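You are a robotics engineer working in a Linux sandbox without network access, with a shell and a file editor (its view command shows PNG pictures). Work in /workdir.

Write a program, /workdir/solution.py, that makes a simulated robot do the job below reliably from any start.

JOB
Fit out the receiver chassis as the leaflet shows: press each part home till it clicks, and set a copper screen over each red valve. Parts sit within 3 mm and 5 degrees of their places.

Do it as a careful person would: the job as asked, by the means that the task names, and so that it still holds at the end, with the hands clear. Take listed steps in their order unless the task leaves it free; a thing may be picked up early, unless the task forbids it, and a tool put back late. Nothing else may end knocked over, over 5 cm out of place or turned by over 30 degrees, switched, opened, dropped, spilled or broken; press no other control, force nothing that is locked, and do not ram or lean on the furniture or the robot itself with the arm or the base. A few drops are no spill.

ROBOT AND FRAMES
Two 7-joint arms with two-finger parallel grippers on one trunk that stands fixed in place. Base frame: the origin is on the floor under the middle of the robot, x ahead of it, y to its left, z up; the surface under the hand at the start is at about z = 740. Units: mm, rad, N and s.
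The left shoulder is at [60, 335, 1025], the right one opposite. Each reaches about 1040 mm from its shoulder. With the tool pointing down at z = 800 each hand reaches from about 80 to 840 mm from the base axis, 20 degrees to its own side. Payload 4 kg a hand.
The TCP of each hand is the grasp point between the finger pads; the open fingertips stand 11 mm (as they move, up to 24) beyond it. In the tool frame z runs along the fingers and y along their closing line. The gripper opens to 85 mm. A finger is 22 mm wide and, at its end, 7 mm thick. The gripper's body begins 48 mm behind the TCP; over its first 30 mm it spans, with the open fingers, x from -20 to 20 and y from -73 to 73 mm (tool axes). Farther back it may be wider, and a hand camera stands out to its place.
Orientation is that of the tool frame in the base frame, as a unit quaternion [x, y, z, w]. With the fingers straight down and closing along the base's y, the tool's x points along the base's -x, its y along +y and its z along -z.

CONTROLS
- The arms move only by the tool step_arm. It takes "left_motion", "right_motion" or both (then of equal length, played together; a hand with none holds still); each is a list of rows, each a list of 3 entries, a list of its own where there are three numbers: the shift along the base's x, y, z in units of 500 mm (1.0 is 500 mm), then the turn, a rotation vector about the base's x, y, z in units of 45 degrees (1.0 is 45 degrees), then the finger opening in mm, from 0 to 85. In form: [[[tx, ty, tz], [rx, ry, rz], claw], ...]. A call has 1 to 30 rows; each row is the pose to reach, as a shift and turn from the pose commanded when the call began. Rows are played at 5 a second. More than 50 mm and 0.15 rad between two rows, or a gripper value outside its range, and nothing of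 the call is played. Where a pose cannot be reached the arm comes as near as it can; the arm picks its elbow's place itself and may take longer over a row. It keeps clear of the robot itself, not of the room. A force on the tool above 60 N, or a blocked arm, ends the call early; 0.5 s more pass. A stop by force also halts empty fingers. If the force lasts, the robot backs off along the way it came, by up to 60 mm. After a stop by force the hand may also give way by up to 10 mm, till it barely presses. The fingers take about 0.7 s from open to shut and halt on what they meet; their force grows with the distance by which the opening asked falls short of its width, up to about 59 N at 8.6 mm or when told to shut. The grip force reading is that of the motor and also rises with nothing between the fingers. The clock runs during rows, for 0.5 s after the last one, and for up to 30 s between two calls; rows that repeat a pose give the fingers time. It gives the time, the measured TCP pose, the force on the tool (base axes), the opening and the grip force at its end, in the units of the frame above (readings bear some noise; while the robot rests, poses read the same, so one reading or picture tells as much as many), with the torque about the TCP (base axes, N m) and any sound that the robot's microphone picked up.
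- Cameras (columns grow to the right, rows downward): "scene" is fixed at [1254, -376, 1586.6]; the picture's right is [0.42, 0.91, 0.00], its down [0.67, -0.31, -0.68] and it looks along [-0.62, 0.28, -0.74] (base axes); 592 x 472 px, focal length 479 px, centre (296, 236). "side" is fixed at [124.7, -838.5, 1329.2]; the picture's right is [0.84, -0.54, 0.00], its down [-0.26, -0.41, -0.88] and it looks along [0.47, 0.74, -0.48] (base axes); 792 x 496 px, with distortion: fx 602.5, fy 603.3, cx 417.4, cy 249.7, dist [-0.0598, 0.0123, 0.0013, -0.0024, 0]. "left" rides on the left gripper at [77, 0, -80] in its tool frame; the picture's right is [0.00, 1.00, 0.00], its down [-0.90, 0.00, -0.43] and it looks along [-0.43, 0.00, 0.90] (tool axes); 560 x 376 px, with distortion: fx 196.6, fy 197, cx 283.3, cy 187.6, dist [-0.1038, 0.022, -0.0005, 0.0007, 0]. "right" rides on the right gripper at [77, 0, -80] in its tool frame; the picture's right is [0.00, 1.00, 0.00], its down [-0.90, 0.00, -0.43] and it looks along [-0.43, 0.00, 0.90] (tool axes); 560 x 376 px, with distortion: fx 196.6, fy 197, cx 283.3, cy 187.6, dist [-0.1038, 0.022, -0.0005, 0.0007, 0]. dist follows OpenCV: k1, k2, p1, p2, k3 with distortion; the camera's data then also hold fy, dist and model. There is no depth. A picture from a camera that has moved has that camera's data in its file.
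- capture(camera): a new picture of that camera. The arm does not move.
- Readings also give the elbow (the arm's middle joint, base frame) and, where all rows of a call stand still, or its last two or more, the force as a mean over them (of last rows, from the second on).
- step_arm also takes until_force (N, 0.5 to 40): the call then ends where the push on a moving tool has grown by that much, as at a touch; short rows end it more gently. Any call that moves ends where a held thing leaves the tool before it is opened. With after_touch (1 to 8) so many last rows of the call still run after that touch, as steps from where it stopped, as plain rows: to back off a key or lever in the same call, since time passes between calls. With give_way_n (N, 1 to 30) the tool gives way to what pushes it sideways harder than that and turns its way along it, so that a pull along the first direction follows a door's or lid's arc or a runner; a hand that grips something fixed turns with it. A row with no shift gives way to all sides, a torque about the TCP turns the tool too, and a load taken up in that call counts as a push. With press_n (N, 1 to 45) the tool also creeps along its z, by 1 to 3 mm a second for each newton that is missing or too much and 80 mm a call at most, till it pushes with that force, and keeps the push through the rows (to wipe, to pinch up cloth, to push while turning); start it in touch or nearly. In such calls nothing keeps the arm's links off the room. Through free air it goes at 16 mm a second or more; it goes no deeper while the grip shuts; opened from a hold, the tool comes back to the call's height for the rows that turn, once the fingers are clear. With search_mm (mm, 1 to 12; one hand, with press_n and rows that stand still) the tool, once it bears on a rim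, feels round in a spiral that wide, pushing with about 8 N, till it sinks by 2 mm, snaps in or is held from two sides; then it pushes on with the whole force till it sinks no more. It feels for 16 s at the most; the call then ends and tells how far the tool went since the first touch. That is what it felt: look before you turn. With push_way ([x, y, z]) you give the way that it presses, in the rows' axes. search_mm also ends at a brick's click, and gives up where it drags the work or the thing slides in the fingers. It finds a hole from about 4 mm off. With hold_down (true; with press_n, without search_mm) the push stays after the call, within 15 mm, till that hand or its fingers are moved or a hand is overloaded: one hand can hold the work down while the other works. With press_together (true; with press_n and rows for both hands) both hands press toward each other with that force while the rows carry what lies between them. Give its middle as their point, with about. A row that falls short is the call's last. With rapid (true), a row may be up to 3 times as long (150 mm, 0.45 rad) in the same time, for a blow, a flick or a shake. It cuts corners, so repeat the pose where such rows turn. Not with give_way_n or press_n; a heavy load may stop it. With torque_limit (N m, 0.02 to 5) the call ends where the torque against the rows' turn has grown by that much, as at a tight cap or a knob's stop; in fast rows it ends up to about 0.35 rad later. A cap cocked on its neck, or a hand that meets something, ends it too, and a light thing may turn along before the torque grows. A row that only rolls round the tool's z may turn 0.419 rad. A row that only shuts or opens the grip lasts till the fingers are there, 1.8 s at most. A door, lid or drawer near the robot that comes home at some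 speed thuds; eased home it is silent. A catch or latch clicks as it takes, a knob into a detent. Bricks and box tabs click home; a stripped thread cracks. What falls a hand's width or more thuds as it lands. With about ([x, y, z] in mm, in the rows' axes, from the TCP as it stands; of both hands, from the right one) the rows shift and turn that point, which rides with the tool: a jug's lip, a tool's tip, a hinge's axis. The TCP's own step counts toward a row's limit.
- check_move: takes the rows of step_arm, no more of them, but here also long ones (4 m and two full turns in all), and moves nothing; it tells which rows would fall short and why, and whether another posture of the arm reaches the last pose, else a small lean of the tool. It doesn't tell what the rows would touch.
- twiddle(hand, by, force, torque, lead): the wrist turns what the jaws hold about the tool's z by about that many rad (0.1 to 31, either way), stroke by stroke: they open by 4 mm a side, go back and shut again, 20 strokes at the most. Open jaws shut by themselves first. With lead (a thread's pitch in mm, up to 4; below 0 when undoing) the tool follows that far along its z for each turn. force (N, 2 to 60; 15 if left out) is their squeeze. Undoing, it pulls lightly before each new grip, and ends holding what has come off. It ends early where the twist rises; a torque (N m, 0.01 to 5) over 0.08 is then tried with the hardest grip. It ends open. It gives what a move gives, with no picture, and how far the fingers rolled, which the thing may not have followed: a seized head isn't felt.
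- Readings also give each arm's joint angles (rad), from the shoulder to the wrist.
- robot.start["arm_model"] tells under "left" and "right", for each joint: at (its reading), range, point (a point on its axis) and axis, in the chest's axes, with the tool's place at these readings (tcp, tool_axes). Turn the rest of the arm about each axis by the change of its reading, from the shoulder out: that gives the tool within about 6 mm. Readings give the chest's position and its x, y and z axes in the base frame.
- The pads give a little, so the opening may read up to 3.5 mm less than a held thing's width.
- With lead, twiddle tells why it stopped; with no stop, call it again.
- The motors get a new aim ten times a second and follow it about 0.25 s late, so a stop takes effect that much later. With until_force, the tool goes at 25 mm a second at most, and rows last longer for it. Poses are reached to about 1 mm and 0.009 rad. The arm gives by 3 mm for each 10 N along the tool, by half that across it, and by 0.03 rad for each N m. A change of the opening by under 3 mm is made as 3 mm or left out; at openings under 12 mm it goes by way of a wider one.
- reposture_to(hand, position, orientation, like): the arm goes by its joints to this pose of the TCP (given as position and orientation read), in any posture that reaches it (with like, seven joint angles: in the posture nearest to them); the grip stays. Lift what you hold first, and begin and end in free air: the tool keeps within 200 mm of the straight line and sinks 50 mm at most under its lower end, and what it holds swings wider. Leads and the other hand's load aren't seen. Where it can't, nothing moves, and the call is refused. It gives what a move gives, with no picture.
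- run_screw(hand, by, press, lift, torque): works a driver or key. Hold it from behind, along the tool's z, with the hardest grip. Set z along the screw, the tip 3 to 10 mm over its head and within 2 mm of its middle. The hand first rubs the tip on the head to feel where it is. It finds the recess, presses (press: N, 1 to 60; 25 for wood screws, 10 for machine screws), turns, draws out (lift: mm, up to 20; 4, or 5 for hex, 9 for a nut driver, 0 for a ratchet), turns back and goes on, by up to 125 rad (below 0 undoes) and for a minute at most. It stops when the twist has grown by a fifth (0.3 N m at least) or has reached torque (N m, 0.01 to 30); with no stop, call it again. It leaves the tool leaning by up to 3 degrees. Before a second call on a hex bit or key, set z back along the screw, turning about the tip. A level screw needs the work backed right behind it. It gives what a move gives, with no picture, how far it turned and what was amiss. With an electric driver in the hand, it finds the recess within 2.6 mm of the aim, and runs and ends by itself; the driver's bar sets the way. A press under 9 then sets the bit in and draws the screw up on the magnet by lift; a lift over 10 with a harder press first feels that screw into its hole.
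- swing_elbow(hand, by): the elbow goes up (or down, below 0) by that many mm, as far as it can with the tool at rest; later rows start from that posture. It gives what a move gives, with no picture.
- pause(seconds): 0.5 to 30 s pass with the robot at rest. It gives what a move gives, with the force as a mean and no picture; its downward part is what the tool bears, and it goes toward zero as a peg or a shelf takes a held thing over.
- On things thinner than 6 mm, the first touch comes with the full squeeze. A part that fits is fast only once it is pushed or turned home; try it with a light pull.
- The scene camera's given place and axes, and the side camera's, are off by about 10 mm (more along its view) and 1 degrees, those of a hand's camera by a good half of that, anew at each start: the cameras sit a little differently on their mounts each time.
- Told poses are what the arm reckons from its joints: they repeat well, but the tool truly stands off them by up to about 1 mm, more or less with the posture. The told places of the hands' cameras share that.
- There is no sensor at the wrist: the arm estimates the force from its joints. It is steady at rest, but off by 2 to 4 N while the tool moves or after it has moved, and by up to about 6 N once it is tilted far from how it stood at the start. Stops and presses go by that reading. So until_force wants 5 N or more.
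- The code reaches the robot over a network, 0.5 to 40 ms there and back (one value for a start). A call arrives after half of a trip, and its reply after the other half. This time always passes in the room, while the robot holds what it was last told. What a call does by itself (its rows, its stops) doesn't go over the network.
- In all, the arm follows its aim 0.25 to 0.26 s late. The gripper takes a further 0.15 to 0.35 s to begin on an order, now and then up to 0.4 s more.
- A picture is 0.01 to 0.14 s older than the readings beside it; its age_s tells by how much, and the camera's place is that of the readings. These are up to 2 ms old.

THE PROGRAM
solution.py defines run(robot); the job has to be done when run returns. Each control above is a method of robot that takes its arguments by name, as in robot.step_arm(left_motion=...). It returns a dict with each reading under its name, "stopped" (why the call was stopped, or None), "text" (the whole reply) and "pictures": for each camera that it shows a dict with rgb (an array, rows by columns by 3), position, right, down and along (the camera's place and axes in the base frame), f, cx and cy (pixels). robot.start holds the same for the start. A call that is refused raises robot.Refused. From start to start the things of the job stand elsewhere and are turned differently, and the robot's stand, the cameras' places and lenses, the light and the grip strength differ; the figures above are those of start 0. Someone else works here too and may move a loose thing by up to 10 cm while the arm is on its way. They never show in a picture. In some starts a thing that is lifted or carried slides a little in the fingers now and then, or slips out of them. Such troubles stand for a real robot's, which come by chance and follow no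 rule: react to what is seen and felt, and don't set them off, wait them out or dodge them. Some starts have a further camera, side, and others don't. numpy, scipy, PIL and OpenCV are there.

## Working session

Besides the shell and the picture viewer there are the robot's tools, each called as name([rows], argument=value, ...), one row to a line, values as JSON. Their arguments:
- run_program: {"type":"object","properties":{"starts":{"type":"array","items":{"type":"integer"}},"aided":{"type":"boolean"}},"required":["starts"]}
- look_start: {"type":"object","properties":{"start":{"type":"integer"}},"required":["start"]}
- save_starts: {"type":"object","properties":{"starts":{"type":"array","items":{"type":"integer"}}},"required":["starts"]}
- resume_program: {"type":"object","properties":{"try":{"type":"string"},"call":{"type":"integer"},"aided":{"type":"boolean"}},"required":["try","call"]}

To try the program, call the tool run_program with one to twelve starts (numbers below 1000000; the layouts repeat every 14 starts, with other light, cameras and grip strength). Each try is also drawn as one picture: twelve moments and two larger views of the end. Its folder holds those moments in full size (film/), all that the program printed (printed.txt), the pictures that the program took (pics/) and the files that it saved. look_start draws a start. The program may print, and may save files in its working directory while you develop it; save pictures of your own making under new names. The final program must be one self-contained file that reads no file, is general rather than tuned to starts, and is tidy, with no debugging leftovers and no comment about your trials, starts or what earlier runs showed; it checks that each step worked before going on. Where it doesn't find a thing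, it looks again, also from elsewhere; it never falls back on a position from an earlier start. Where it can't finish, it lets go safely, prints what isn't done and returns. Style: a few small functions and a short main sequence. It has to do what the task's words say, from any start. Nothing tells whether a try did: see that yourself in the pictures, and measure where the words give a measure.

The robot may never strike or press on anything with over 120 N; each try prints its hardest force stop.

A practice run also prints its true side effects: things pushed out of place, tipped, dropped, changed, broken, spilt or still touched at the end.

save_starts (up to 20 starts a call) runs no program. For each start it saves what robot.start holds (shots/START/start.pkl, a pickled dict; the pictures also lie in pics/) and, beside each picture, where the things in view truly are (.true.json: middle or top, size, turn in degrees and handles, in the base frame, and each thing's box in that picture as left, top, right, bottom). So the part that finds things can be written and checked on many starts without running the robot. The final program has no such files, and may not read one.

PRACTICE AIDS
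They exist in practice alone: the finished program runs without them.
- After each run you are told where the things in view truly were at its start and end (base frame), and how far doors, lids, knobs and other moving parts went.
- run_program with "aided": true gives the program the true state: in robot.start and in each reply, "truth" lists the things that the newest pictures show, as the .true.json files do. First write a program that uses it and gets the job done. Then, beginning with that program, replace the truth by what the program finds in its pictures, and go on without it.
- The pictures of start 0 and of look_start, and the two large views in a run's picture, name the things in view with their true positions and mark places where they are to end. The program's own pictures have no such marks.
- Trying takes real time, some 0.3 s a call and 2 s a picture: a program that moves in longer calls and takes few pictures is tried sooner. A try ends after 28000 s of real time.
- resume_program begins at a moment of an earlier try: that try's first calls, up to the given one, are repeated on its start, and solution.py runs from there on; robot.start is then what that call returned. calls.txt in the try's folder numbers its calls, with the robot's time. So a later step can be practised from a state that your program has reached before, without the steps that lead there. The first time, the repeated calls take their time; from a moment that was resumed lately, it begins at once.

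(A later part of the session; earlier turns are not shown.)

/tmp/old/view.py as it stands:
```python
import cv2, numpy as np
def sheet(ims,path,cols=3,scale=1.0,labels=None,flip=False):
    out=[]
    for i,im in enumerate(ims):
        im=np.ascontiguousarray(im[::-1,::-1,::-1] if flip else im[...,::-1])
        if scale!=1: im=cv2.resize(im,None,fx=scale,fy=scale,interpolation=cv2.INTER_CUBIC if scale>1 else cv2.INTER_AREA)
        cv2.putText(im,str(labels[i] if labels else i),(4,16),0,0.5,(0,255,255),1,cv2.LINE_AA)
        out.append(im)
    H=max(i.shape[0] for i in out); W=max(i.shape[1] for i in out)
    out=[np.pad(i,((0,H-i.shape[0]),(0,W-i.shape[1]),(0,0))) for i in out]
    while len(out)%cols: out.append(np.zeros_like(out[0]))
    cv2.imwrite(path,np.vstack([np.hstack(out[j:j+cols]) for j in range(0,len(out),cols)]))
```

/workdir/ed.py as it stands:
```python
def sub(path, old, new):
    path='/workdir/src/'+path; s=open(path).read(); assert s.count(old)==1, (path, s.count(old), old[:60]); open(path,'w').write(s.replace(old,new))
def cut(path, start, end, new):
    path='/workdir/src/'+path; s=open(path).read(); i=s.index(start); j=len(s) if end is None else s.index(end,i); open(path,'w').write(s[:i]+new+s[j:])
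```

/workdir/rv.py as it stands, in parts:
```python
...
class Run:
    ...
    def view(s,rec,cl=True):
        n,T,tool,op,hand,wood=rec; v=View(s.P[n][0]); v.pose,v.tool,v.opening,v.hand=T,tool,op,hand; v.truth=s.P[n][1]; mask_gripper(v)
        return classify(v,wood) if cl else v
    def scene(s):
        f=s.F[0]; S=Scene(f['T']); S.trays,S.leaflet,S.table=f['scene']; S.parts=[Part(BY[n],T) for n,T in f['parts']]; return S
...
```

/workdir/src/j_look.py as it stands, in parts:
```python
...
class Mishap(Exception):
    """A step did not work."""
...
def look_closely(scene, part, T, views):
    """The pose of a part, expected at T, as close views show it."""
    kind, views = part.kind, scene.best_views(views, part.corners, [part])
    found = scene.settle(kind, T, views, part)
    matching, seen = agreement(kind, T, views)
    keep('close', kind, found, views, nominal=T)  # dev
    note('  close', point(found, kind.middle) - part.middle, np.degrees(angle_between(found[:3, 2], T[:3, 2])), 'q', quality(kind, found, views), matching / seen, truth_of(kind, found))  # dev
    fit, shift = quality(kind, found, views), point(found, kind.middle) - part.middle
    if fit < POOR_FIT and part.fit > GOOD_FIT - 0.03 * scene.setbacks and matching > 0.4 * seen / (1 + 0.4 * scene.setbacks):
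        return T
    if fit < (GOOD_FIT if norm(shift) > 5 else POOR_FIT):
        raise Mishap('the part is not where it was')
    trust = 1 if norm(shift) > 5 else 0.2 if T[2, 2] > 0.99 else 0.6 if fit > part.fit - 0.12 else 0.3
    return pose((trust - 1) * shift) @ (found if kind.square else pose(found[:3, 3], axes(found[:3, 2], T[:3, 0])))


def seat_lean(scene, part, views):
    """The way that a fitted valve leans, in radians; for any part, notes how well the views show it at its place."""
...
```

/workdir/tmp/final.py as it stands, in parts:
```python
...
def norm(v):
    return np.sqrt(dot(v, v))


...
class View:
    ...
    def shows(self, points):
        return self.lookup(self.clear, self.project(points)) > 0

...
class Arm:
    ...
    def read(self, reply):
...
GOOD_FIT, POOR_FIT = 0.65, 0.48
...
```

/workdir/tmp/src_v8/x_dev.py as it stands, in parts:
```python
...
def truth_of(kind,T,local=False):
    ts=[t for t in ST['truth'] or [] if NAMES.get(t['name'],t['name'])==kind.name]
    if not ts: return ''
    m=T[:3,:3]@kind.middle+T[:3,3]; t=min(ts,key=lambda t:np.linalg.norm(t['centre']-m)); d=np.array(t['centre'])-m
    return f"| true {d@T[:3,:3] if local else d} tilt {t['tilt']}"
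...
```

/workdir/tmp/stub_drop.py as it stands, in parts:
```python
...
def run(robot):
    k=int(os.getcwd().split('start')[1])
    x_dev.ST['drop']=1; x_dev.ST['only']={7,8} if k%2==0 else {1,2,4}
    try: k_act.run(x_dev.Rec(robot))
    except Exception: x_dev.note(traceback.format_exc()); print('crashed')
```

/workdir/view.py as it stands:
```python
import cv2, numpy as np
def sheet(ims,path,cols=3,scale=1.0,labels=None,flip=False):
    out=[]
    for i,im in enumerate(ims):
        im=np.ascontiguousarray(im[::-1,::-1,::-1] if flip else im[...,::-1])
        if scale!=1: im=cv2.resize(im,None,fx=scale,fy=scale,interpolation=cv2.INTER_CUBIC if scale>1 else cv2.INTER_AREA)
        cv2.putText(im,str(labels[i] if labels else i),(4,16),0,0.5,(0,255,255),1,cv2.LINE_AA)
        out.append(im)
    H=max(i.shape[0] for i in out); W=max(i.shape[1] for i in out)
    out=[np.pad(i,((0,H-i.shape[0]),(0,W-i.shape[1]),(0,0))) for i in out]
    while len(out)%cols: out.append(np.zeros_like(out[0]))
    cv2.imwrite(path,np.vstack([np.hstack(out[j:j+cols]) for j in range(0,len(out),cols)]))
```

```bash
cd /workdir && export OMP_NUM_THREADS=1 OPENBLAS_NUM_THREADS=1 && python - <<'E'
from ed import *
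cut('j_look.py','''    if fit < POOR_FIT and part.fit > GOOD_FIT''','''    trust = 1 if''','''    if fit < (GOOD_FIT if norm(shift) > 5 else POOR_FIT):
        hidden = sum(view.shows(part.corners).mean() for view in views) < 0.8
        likely = hidden or matching > 0.4 * seen / (1 + 0.4 * scene.setbacks)
        if likely and part.fit > GOOD_FIT - 0.08 * scene.setbacks and (fit < POOR_FIT or scene.setbacks):
            return T
        raise Mishap('the part is not where it was')
''')
sub('j_look.py',"matching / seen, truth_of(kind, found))","matching / seen, 'shown', sum(view.shows(part.corners).mean() for view in views), 'was', part.fit, truth_of(kind, found))")
s=open('tmp/stub_drop.py').read()
s=s.replace("    x_dev.ST['drop']=1; x_dev.ST['only']={7,8} if k%2==0 else {1,2,4}\n","    x_dev.ST['only']={201:{3},202:{16,17},203:{4}}[k]\n")
open('solution.py','w').write(s)
E
cat solution.py; python build.py tmp/final.py && python undef.py tmp/final.py | grep -v "unused local"
```

```text
import os
os.environ['OMP_NUM_THREADS']=os.environ['OPENBLAS_NUM_THREADS']='1'
import sys; sys.path.insert(0,'/workdir/src')
import k_act, x_dev, traceback, cv2
cv2.setNumThreads(1)
def run(robot):
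    k=int(os.getcwd().split('start')[1])
    x_dev.ST['only']={201:{3},202:{16,17},203:{4}}[k]
    try: k_act.run(x_dev.Rec(robot))
    except Exception: x_dev.note(traceback.format_exc()); print('crashed')
2007 lines; longest 142
unused globals {'run'}
```

run_program(starts=[202,203,201], aided=true)

```text
start 202: the program ran to its end; ended at 244 s after 134 calls; force stops 0; side effects: none; picture: runs/025_start202/film.png
truly, at the start (base frame, mm): copper screen middle [468.0, 300.0, 785.0], turned -100.0 degrees; copper screen middle [466.0, -54.0, 777.0], turned -16.0 degrees; green coil middle [571.0, 448.0, 763.0], turned -165.0 degrees; blue coil middle [425.0, 461.0, 755.0], turned 133.0 degrees; red valve middle [533.0, 547.0, 755.0], turned -65.0 degrees; red valve middle [612.0, 291.0, 790.0], turned -92.0 degrees; gold valve middle [713.0, -178.0, 764.0], turned 113.0 degrees; clear valve middle [822.0, 308.0, 756.0], turned 118.0 degrees; clear valve middle [420.0, -197.0, 755.0], turned -121.0 degrees; square filter can middle [615.0, 365.0, 782.0], turned -92.0 degrees; square filter can middle [628.0, -271.0, 782.0], turned -87.0 degrees; smoothing capacitor middle [483.0, -336.0, 763.0], turned -146.0 degrees; smoothing capacitor middle [611.0, -213.0, 763.0], turned -43.0 degrees; large knob middle [817.0, 467.0, 751.0], turned -104.0 degrees; small knob middle [484.0, 17.0, 751.0], turned 79.0 degrees; small knob middle [595.0, -454.0, 751.0], turned -24.0 degrees
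truly, at the end (base frame, mm): copper screen middle [468.0, 300.0, 785.0], turned -100.0 degrees; copper screen middle [466.0, -54.0, 777.0], turned -16.0 degrees; green coil middle [571.0, 448.0, 763.0], turned -165.0 degrees; blue coil middle [425.0, 461.0, 755.0], turned 133.0 degrees; red valve middle [533.0, 547.0, 755.0], turned -65.0 degrees; red valve middle [612.0, 291.0, 790.0], turned -92.0 degrees; gold valve middle [713.0, -178.0, 764.0], turned 113.0 degrees; clear valve middle [707.0, -100.0, 830.0], turned 164.0 degrees; clear valve middle [707.0, 79.0, 830.0], turned -30.0 degrees; square filter can middle [615.0, 365.0, 782.0], turned -92.0 degrees; square filter can middle [628.0, -271.0, 782.0], turned -87.0 degrees; smoothing capacitor middle [483.0, -336.0, 763.0], turned -146.0 degrees; smoothing capacitor middle [611.0, -213.0, 763.0], turned -43.0 degrees; large knob middle [817.0, 467.0, 751.0], turned -104.0 degrees; small knob middle [484.0, 17.0, 751.0], turned 79.0 degrees; small knob middle [595.0, -454.0, 751.0], turned -24.0 degrees
Not fitted: large knob, small knob, small knob, fuse, lamp, capacitor, capacitor, square can, square can, blue coil, green coil, red valve, red valve, copper screen, copper screen, gold valve.

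start 203: the program ran to its end; ended at 432 s after 215 calls; force stops 0; side effects: none; picture: runs/025_start203/film.png
truly, at the start (base frame, mm): copper screen middle [830.0, 189.0, 761.0], turned 98.0 degrees; copper screen middle [920.0, -329.0, 777.0], turned -74.0 degrees; green coil middle [705.0, 472.0, 755.0], turned 79.0 degrees; blue coil middle [459.0, 403.0, 755.0], turned 80.0 degrees; red valve middle [557.0, 173.0, 763.0], turned -22.0 degrees; red valve middle [627.0, 200.0, 790.0], turned -90.0 degrees; gold valve middle [797.0, -230.0, 755.0], turned -179.0 degrees; clear valve middle [588.0, 278.0, 764.0], turned 0.0 degrees; clear valve middle [476.0, -175.0, 755.0], turned 74.0 degrees; square filter can middle [627.0, 275.0, 782.0], turned -90.0 degrees; square filter can middle [627.0, -375.0, 782.0], turned -90.0 degrees; smoothing capacitor middle [478.0, -66.0, 755.0], turned 180.0 degrees; smoothing capacitor middle [440.0, -290.0, 755.0], turned -65.0 degrees; large knob middle [443.0, 291.0, 751.0], turned 24.0 degrees; small knob middle [436.0, 193.0, 751.0], turned -28.0 degrees; small knob middle [661.0, -551.0, 751.0], turned -155.0 degrees
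truly, at the end (base frame, mm): copper screen middle [830.0, 189.0, 761.0], turned 98.0 degrees; copper screen middle [920.0, -329.0, 777.0], turned -74.0 degrees; green coil middle [705.0, 472.0, 755.0], turned 79.0 degrees; blue coil middle [459.0, 403.0, 755.0], turned 80.0 degrees; red valve middle [557.0, 173.0, 763.0], turned -22.0 degrees; red valve middle [627.0, 200.0, 790.0], turned -90.0 degrees; gold valve middle [797.0, -230.0, 755.0], turned -179.0 degrees; clear valve middle [588.0, 278.0, 764.0], turned 0.0 degrees; clear valve middle [476.0, -175.0, 755.0], turned 74.0 degrees; square filter can middle [627.0, 275.0, 782.0], turned -90.0 degrees; square filter can middle [627.0, -375.0, 782.0], turned -90.0 degrees; smoothing capacitor middle [478.0, -66.0, 755.0], turned 180.0 degrees; smoothing capacitor middle [440.0, -290.0, 755.0], turned -65.0 degrees; large knob middle [443.0, 291.0, 751.0], turned 24.0 degrees; small knob middle [436.0, 193.0, 751.0], turned -28.0 degrees; small knob middle [661.0, -551.0, 751.0], turned -155.0 degrees
lamp: the part is not where it was
lamp: the part is not where it was
lamp: the part is not where it was
lamp: the fingers did not close on the part
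Not fitted: large knob, small knob, small knob, fuse, capacitor, capacitor, square can, square can, blue coil, green coil, red valve, red valve, copper screen, copper screen, gold valve, clear valve, clear valve.

start 201: the program ran to its end; ended at 291 s after 148 calls; force stops 0; side effects: none; picture: runs/025_start201/film.png
truly, at the start (base frame, mm): copper screen middle [439.0, 304.0, 777.0], turned 176.0 degrees; copper screen middle [511.0, -167.0, 785.0], turned -1.0 degrees; green coil middle [847.0, 273.0, 755.0], turned -164.0 degrees; blue coil middle [460.0, 74.0, 755.0], turned 75.0 degrees; red valve middle [768.0, 358.0, 763.0], turned 96.0 degrees; red valve middle [627.0, 300.0, 790.0], turned -90.0 degrees; gold valve middle [581.0, -212.0, 764.0], turned 37.0 degrees; clear valve middle [737.0, 418.0, 763.0], turned -169.0 degrees; clear valve middle [479.0, -105.0, 755.0], turned 147.0 degrees; square filter can middle [627.0, 375.0, 782.0], turned -90.0 degrees; square filter can middle [627.0, -275.0, 782.0], turned -90.0 degrees; smoothing capacitor middle [846.0, -143.0, 755.0], turned 53.0 degrees; smoothing capacitor middle [517.0, -293.0, 763.0], turned -79.0 degrees; large knob middle [480.0, 218.0, 751.0], turned -34.0 degrees; small knob middle [565.0, 455.0, 759.0], turned 29.0 degrees; small knob middle [497.0, -424.0, 751.0], turned 24.0 degrees
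truly, at the end (base frame, mm): copper screen middle [439.0, 304.0, 777.0], turned 176.0 degrees; copper screen middle [511.0, -167.0, 785.0], turned -1.0 degrees; green coil middle [847.0, 273.0, 755.0], turned -164.0 degrees; blue coil middle [460.0, 74.0, 755.0], turned 75.0 degrees; red valve middle [768.0, 358.0, 763.0], turned 96.0 degrees; red valve middle [627.0, 300.0, 790.0], turned -90.0 degrees; gold valve middle [581.0, -212.0, 764.0], turned 37.0 degrees; clear valve middle [737.0, 418.0, 763.0], turned -169.0 degrees; clear valve middle [479.0, -105.0, 755.0], turned 147.0 degrees; square filter can middle [627.0, 375.0, 782.0], turned -90.0 degrees; square filter can middle [627.0, -275.0, 782.0], turned -90.0 degrees; smoothing capacitor middle [846.0, -143.0, 755.0], turned 53.0 degrees; smoothing capacitor middle [517.0, -293.0, 763.0], turned -79.0 degrees; large knob middle [480.0, 218.0, 751.0], turned -34.0 degrees; small knob middle [565.0, 455.0, 759.0], turned 29.0 degrees; small knob middle [497.0, -424.0, 751.0], turned 24.0 degrees
fuse: the part is not where it was
fuse: the part is not where it was
Not fitted: large knob, small knob, small knob, lamp, capacitor, capacitor, square can, square can, blue coil, green coil, red valve, red valve, copper screen, copper screen, gold valve, clear valve, clear valve.
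```

```bash
cd /workdir; for k in 202 203 201; do echo == $k; cut -c1-200 runs/025_start$k/log.txt | grep -v " bear \|chassis\| seat \|  down\|skim\|calib"; done; cat rv.py | sed -n 14,60p
```

```text
== 202
92#50 explored [642.5  50.6 784. ] 0.04 [1, -1] True missing [] [8.8 8.  7.9 9.3 7.5 6.  8.3 8.7 7.9 6.6 6.7 7.2 7.6 8.9 8.8 8.8 7.1 7.4]
92#50 clear valve right fit [ 421.8 -196.2  755.4] axis [ 8.5 -5.2  0. ] angle -30.00 [-9.4  0.  51.6] 1.13
132#55   close [-0.7 -0.3  0.1] 0.59 q 0.69 0.74 shown 2.00 was 0.72 | true [-1.1 -0.5 -0.5] tilt 89
138#58   width 30.0 [0.  0.2 0.2] [-0.1 -0.1 -2.6]
165#80 clear valve left fit [821.  308.3 755.4] axis [-8.8 -4.7  0. ] angle -45.00 [-14.3   0.   52.8] 1.86
186#92   close [0.3 0.  0.1] 0.11 q 0.84 0.74 shown 2.00 was 0.76 | true [ 0.7 -0.3  0.5] tilt 90
192#95   width 30.8 [ 0.   0.4 -0.1] [-3.4 -1.9 -0.4]
244#134 done ['large knob', 'small knob', 'small knob', 'fuse', 'lamp', 'capacitor', 'capacitor', 'square can', 'square can', 'blue coil', 'green coil', 'red valve', 'red valve', 'copper screen', 'cop
== 203
95#51 explored [641.1 -53.1 784. ] -0.21 [1, -1] True missing [] [7.6 7.4 7.7 8.5 6.6 6.2 7.5 8.8 9.  7.1 4.9 6.8 6.2 9.1 9.  7.6 5.3 7. ]
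95#51 lamp right detour [ 557.7 -240.6  748. ] axis [10.   0.4  0. ] angle 90.00 [-20.6  -5.   16.8] 7.28
138#58   close [ 1.6 -0.7 -0. ] 0.68 q 0.24 0.15 shown 1.21 was 0.53 
138#58   MISHAP the part is not where it was
156#69   near: lamp [ 557.9 -240.9  748. ] [10.   0.2  0. ] 0.64 
156#69   looked 3 missing []
156#69 lamp right detour [ 557.9 -240.9  748. ] axis [10.   0.2  0. ] angle 90.00 [-20.6  -5.   16.8] 7.29
172#74   close [ 1.4 -0.1 -0. ] 2.10 q 0.26 0.16 shown 1.32 was 0.64 
172#74   MISHAP the part is not where it was
190#85   near: lamp [ 557.9 -240.9  748. ] [10.   0.2 -0. ] 0.66 
190#85   looked 3 missing []
190#85 lamp right detour [ 557.9 -240.9  748. ] axis [10.   0.2 -0. ] angle 90.00 [-20.6  -5.   16.8] 7.58
204#90   close [ 0.8 -0.3  0. ] 1.90 q 0.24 0.12 shown 1.39 was 0.66 
204#90   MISHAP the part is not where it was
222#101   near: lamp [ 557.2 -240.7  748. ] [10.   0.5 -0. ] 0.65 
222#101   looked 3 missing []
222#101 lamp right detour [ 557.2 -240.7  748. ] axis [10.   0.5 -0. ] angle 90.00 [-20.6  -5.   16.8] 8.11
229#106   close [ 0.3  1.3 -0. ] 0.94 q 0.71 0.69 shown 2.00 was 0.65 
235#109   width 33.3 [-0.   0.1 -0. ] [-0.6 -0.2  0.7]
270#127   near: lamp [ 589.3 -324.6  756. ] [-10.    0.2   0. ] 0.72 
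270#127   looked 3 missing []
270#127 lamp right fit [ 589.3 -324.6  756. ] axis [-10.    0.2   0. ] angle 60.00 [-21.3   0.   26.3] 6.24
292#132   close [ 2.1  1.1 -0. ] 0.47 q 0.43 0.33 shown 2.00 was 0.72 
298#135   width 3.6 [ 0.7  0.2 -0.3] [ 1.  -2.9 -0.9]
300#136   MISHAP the fingers did not close on the part
316#147   near: lamp [ 514.4 -365.5  756. ] [-10.   -0.1  -0. ] 0.75 
316#147   looked 3 missing []
316#147 lamp right detour [ 514.4 -365.5  756. ] axis [-10.   -0.1  -0. ] angle -90.00 [-22.1   0.   21.5] 7.15
329#152   close [-1.5  0.6 -0. ] 0.83 q 0.63 0.63 shown 2.00 was 0.75 
335#155   width 15.6 [ 0.2  0.2 -0.5] [-0.6 -0.9  0.7]
359#173   near: lamp [ 573.5 -552.1  748. ] [-9.2  3.9  0. ] 0.80 
359#173   looked 3 missing []
359#173 lamp right fit [ 573.5 -552.1  748. ] axis [-9.2  3.9  0. ] angle -60.00 [-21.3   0.   26.3] 5.89
371#178   close [-0.2  0.5 -0. ] 0.11 q 0.79 0.78 shown 2.00 was 0.80 
377#181   width 15.6 [ 0.  -0.1 -0.5] [ 0.6 -1.5  0.1]
432#215 done ['large knob', 'small knob', 'small knob', 'fuse', 'capacitor', 'capacitor', 'square can', 'square can', 'blue coil', 'green coil', 'red valve', 'red valve', 'copper screen', 'copper scre
== 201
94#50 explored [641.7  51.1 784. ] 0.06 [1, -1] True missing [] [7.9 9.1 7.6 8.1 6.7 6.5 7.4 7.6 8.4 6.6 6.5 7.6 7.3 8.5 8.8 5.4 6.9 6.2]
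94#50 fuse right detour [454.1 -53.6 749. ] axis [-9.4  3.4 -0. ] angle 90.00 [-22.1   0.   33.5] 4.15
132#56   close [-1.1 -0.5  0. ] 0.87 q 0.42 0.30 shown 2.00 was 0.62 
132#56   MISHAP the part is not where it was
149#65   near: fuse [453.3 -53.1 749. ] [-9.5  3.1  0. ] 0.86 
149#65   looked 3 missing []
149#65 fuse left detour [453.3 -53.1 749. ] axis [-9.5  3.1  0. ] angle -90.00 [-22.1   0.   33.5] 4.28
179#77   close [-0.   0.1 -0. ] 1.73 q 0.49 0.48 shown 2.00 was 0.86 
185#80   width 18.1 [ 0.3 -0.3  0.1] [-0.7 -0.6  0.5]
212#98   near: fuse [544.9  94.7 793. ] [-9.   4.3  0. ] 0.89 
212#98   looked 3 missing []
212#98 fuse right fit [544.9  94.7 793. ] axis [-9.   4.3  0. ] angle 30.00 [-12.3   0.   39.8] 2.49
232#108   close [ 2.1 -1.6  0. ] 2.30 q 0.43 0.27 shown 2.00 was 0.89 
232#108   MISHAP the part is not where it was
242#117   near: fuse [545.   94.9 793. ] [-9.1  4.1  0. ] 0.84 
242#117   looked 3 missing []
242#117 fuse right fit [545.   94.9 793. ] axis [-9.1  4.1  0. ] angle 30.00 [-12.3   0.   42.3] 3.09
251#122   close [ 2.1 -1.8  0.1] 0.71 q 0.48 0.32 shown 2.00 was 0.84 
257#125   width 18.1 [-0.1  0.4 -0.2] [ 3.5 -3.3 -1.3]
290#148 done ['large knob', 'small knob', 'small knob', 'lamp', 'capacitor', 'capacitor', 'square can', 'square can', 'blue coil', 'green coil', 'red valve', 'red valve', 'copper screen', 'copper scre
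    def __init__(s,name):
        s.dir=glob.glob(f'/workdir/runs/{name}')[0]; s.F=stream(s.dir+'/fits.pkl'); s.P=stream(s.dir+'/pics.pkl')
    def view(s,rec,cl=True):
        n,T,tool,op,hand,wood=rec; v=View(s.P[n][0]); v.pose,v.tool,v.opening,v.hand=T,tool,op,hand; v.truth=s.P[n][1]; mask_gripper(v)
        return classify(v,wood) if cl else v
    def scene(s):
        f=s.F[0]; S=Scene(f['T']); S.trays,S.leaflet,S.table=f['scene']; S.parts=[Part(BY[n],T) for n,T in f['parts']]; return S
def draw(v,kind,T,size=200,others=(),mm=None):
    c=point(T,kind.middle); u=v.project(c); w=min(int((mm or kind.length*1.3+30)*197/norm(v.eye-c)),375)|1; s=size/w
    im=cv2.resize(cv2.getRectSubPix(np.float32(v.rgb*(1+0.5*(v.clear[...,None]==0)*np.float32([1,0,1]))),(w,w),tuple(map(float,u))),(size,size),interpolation=cv2.INTER_CUBIC)
    im=(np.clip(im/255,0,1)**.8*255).astype(np.uint8)
    for P,col in [(o,(255,80,80)) for o in others]+[(T,(0,255,255))]:
        for p in outline(kind,P,v)[1]:
            q=((p-u)*s+(size-1)/2).round().astype(int)
            if 0<=q.min() and q.max()<size: im[q[1],q[0]]=col
    return im
if __name__=='__main__':
    R=Run(sys.argv[1]); tags=sys.argv[2].split(','); t0,t1=(map(float,sys.argv[3:5]) if len(sys.argv)>3 else (0,1e9)); ims=[];lab=[]
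    for f in R.F:
        if f['tag'] in tags and t0<=f['t']<=t1:
            for r in f['views']:
                ims.append(draw(R.view(r,False),BY[f['kind']],f['T'],others=[f['nominal']] if 'nominal' in f else [f['seat']] if 'seat' in f else [])); lab.append(f"{f['t']:.0f} {f['tag']}")
    sheet(ims,'tmp/a.png',min(8,len(ims)),labels=lab)
```

```bash
cd /workdir && ls && cat solution.py | head -30 && wc -l src/*.py
```

```text
__pycache__
bias.py
build.py
cam0.py
colours.json
cp.py
data.py
dr.py
ed.py
exp.py
fake.py
fin.py
fit0.py
fit1.py
kin.py
kin0.py
kin1.py
lg.py
m1.py
m2.py
m3.py
m4.py
meas0.py
mkev.py
mkscenes.py
pics
pv.py
runs
rv.py
rv2.py
sa.py
shots
slips.py
solution.py
src
start0
t1.py
t10.py
t11.py
t12.py
t13.py
t14.py
t15.py
t16.py
t17.py
t18.py
t19.py
t2.py
t20.py
t21.py
t22.py
t23.py
t24.py
t25.py
t26.py
t27.py
t28.py
t29.py
t3.py
t30.py
t31.py
t32.py
t33.py
t34.py
t35.py
t36.py
t37.py
t38.py
t39.py
t4.py
t40.py
t41.py
t42.py
t43.py
t44.py
t45.py
t46.py
t47.py
t48.py
t49.py
t5.py
t50.py
t51.py
t52.py
t6.py
t7.py
t8.py
t9.py
tmp
train.py
train2.py
un.py
undef.py
v1.py
v2.py
view.py
x_press.py
import os
os.environ['OMP_NUM_THREADS']=os.environ['OPENBLAS_NUM_THREADS']='1'
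import sys; sys.path.insert(0,'/workdir/src')
import k_act, x_dev, traceback, cv2
cv2.setNumThreads(1)
def run(robot):
    k=int(os.getcwd().split('start')[1])
    x_dev.ST['only']={201:{3},202:{16,17},203:{4}}[k]
    try: k_act.run(x_dev.Rec(robot))
    except Exception: x_dev.note(traceback.format_exc()); print('crashed')
   137 src/a_geometry.py
   108 src/b_camera.py
   133 src/c_chassis.py
   102 src/d_arm.py
   154 src/e_motion.py
    82 src/f_colours.py
   266 src/g_parts.py
   328 src/h_scene.py
   176 src/i_plan.py
   182 src/j_look.py
   370 src/k_act.py
    57 src/x_collect.py
    49 src/x_dev.py
  2144 total
```

```bash
cd /workdir && cat src/j_look.py
```

```text
from i_plan import *

# ------------------------------------------------------------------- looking

CALIBRATION_LOOKS = [(-70, 55, 200, 0), (0, -5, 195, 0), (0, -20, 215, 32), (90, -75, 200, 0)]
SURVEYS = [[(90, 250), (60, 490), (-150, 470), (-170, 230)],
           [(170, 90), (200, 370), (-30, 580), (-30, 350), (-190, 350), (-170, 80), (0, 80)]]


class Mishap(Exception):
    """A step did not work."""


class Misfit(Mishap):
    """A part did not go home in its socket."""


def use(arms, scene, hand):
    """The arm of this hand, with the other one out of its way."""
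    for other in arms.values():
        if other.hand != hand and not park(other, scene.uncharted()):
            raise Mishap(f'the {other.hand} arm cannot get out of the way')
    scene.busy_hand = hand
    return arms[hand]


def working_hands(arms):
    return [hand for hand, arm in arms.items() if arm.wood is not None]


def nearest_arm(arms, scene, spot):
    return use(arms, scene, min(working_hands(arms), key=lambda hand: norm(shoulder(hand) - spot) - 150 * (hand == scene.busy_hand)))


def survey(arm, scene, spots, sides):
    """Pictures of the table from high above."""
    views = [go_look(arm, point(scene.chassis, [x, y * side, -30]), 250, scene.uncharted(arm.hand)) for side in sides for x, y in spots]
    return [view for view in views if view]


def view_sockets(arm, scene, further):
    """Pictures of the chassis from several sides."""
    side = SIDE[arm.hand]
    views = [go_look(arm, point(scene.chassis, [-20, y * side, 0]), distance + further, scene.uncharted(arm.hand),
                     np.radians(yaw) * side, slant) for y, yaw, distance, slant in CALIBRATION_LOOKS]
    return [view for view in views if view]


def find_chassis(robot, arms):
    """The scene with the chassis placed by its sockets, and the picture that showed them."""
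    views = [View(picture) for picture in robot.start['pictures'].values()]
    for attempt in range(5):
        scene = Scene(spot_chassis(views))
        arm = use(arms, scene, min(arms, key=lambda hand: norm(shoulder(hand) - scene.chassis[:3, 3])))
        view = go_look(arm, scene.chassis[:3, 3], 230 + 40 * (attempt % 2), scene.uncharted(arm.hand), slant=10 * attempt)
        if view:
            views.append(view)
            scene.chassis = locate_sockets(view, [scene.chassis, spot_chassis([view])])
            note('chassis', scene.chassis[:3, 3], len(sight_sockets(view, scene.chassis)[0]))  # dev
            if len(sight_sockets(view, scene.chassis)[0]) > 250 - 20 * attempt:
                return scene, view
    raise Mishap('the chassis was not found')


def explore(robot, arms):
    """Calibrates the hand cameras on the chassis and finds what is on the table."""
    scene, view = find_chassis(robot, arms)
    hands = [view.hand] + [hand for hand in arms if hand != view.hand and norm(shoulder(hand) - scene.chassis[:3, 3]) < 900]
    views = [view]
    for attempt in range(2):
        for hand in hands:
            arm, side = use(arms, scene, hand), SIDE[hand]
            views += view_sockets(arm, scene, 30 * attempt)
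            views += survey(arm, scene, SURVEYS[attempt], [side] if len(hands) > 1 else [-side, side])
        trims, scene.chassis, sound = calibrate(views, scene.chassis)
        if sound:
            break
    else:
        raise Mishap('the cameras could not be calibrated on the chassis')
    for hand, trim in trims.items():
        own = [mask_gripper(view.correct(trim)) for view in views if view.hand == hand]
        arms[hand].trim, arms[hand].wood = trim, wood_tone(own, scene.chassis)
        for view in own:
            classify(view, arms[hand].wood)
    scene.chart(views)
    scene.take_stock(views)
    for kind in scene.missing():
        look_everywhere(arms, scene, kind)
    keep('scene', None, scene.chassis, views, scene=(scene.trays, scene.leaflet, scene.table), parts=[(p.kind.name, p.pose) for p in scene.parts], trims=trims)  # dev
    note('explored', scene.chassis[:3, 3], np.degrees(heading(scene.chassis[:3, 0])), list(scene.trays), scene.leaflet is not None, 'missing', [k.name for k in scene.missing()], np.array([p.fit * 10 for p in scene.parts]))  # dev
    return scene


def follow_chassis(arm, scene):
    """Looks at the sockets again and, if the chassis has shifted, moves it and its fitted parts in the scene."""
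    views = view_sockets(arm, scene, 40)
    moved = scene.shifted_chassis(views) if views else None
    keep('follow', None, scene.chassis, views)  # dev
    if moved is not None:
        note('  CHASSIS MOVED')  # dev
        for part in scene.parts:
            part.pose = moved @ inv(scene.chassis) @ part.pose if part.place else part.pose
        scene.chassis = moved


def see(arm):
    return classify(arm.look(), arm.wood)


def view_spot(arm, scene, spot, ring=65):
    """Pictures of a spot from three places on a ring above it."""
    spot, outward = np.r_[spot[:2], scene.support(spot[None]) + 15], heading(spot - shoulder(arm.hand))
    views = [go_look(arm, spot, 230, scene.uncharted(arm.hand), aside=ring * level(outward + angle)) for angle in (-1.8, np.pi, 1.8)]
    return [classify(view, arm.wood) for view in views if view]


def look_near(arms, scene, spot, ring=65):
    """Takes stock of what lies around a spot."""
    views = view_spot(nearest_arm(arms, scene, spot), scene, spot, ring)
    known = list(scene.parts)  # dev
    scene.take_stock(views)
    for part in scene.parts:  # dev
        if part not in known or norm(part.middle - spot) < 30:  # dev
            keep('again', part.kind, part.pose, views)  # dev
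            note('  near:', part.kind.name, part.middle, part.pose[:3, 2] * 10, part.fit, truth_of(part.kind, part.pose))  # dev
    note('  looked', len(views), 'missing', [k.name for k in scene.missing()])  # dev


def find_again(arms, scene, part):
    """Looks afresh for a part whose pose is in doubt, and forgets it if it is not seen."""
    part.fit = 0.
    look_near(arms, scene, part.middle)
    scene.parts = [each for each in scene.parts if each is not part or each.fit > 0]


def look_everywhere(arms, scene, kind):
    """Looks where such a part fell, then over the whole table, from new places first, until none of its kind is missing."""
    hands = working_hands(arms)
    if kind in scene.missing() and kind in scene.lost:
        look_near(arms, scene, scene.lost[kind], 115)
    for spots in SURVEYS[::-1]:
        for hand in sorted(hands, key=lambda hand: hand != scene.busy_hand):
            if kind in scene.missing():
                arm = use(arms, scene, hand)
                views = survey(arm, scene, spots, [SIDE[hand]] if len(hands) > 1 else [-1, 1])
                scene.take_stock([classify(view, arm.wood) for view in views])
                note('everywhere; missing', [k.name for k in scene.missing()])  # dev


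def look_closely(scene, part, T, views):
    """The pose of a part, expected at T, as close views show it."""
    kind, views = part.kind, scene.best_views(views, part.corners, [part])
    found = scene.settle(kind, T, views, part)
    matching, seen = agreement(kind, T, views)
    keep('close', kind, found, views, nominal=T)  # dev
    note('  close', point(found, kind.middle) - part.middle, np.degrees(angle_between(found[:3, 2], T[:3, 2])), 'q', quality(kind, found, views), matching / seen, 'shown', sum(view.shows(part.corners).mean() for view in views), 'was', part.fit, truth_of(kind, found))  # dev
    fit, shift = quality(kind, found, views), point(found, kind.middle) - part.middle
    if fit < (GOOD_FIT if norm(shift) > 5 else POOR_FIT):
        hidden = sum(view.shows(part.corners).mean() for view in views) < 0.8
        likely = hidden or matching > 0.4 * seen / (1 + 0.4 * scene.setbacks)
        if likely and part.fit > GOOD_FIT - 0.08 * scene.setbacks and (fit < POOR_FIT or scene.setbacks):
            return T
        raise Mishap('the part is not where it was')
    trust = 1 if norm(shift) > 5 else 0.2 if T[2, 2] > 0.99 else 0.6 if fit > part.fit - 0.12 else 0.3
    return pose((trust - 1) * shift) @ (found if kind.square else pose(found[:3, 3], axes(found[:3, 2], T[:3, 0])))


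def seat_lean(scene, part, views):
    """The way that a fitted valve leans, in radians; for any part, notes how well the views show it at its place."""
    seat, kind = scene.seat(part.place), part.kind
    views = scene.best_views(views, part.corners, [part])

    def score(poses):
        poses[:, :3, 3] = seat[:3, 3]
        matching, seen = agreement(kind, poses, views)
        return matching - 0.25 * seen
    starts = [seat] + [evolve(score, seat[None], 0., np.array([0.08, 0.08, 0.]), rounds=4)] * (kind in VALVES)
    fits = [refine(kind, T, views, lambda T: (T[:3, 3] - seat[:3, 3]) * [8, 8, 4], (5, 3, 2, 1.5)) for T in starts]
    part.fit, T = max(((quality(kind, T, views), T) for T in fits), key=lambda fit: fit[0])
    keep('seat', kind, T, views, seat=seat)  # dev
    note('  seat', len(views), 'tilt', np.degrees(T[:2, 2]), 'q', part.fit, truth_of(kind, seat))  # dev
    return T[:3, 2] * [1, 1, 0] * (kind in VALVES)
```

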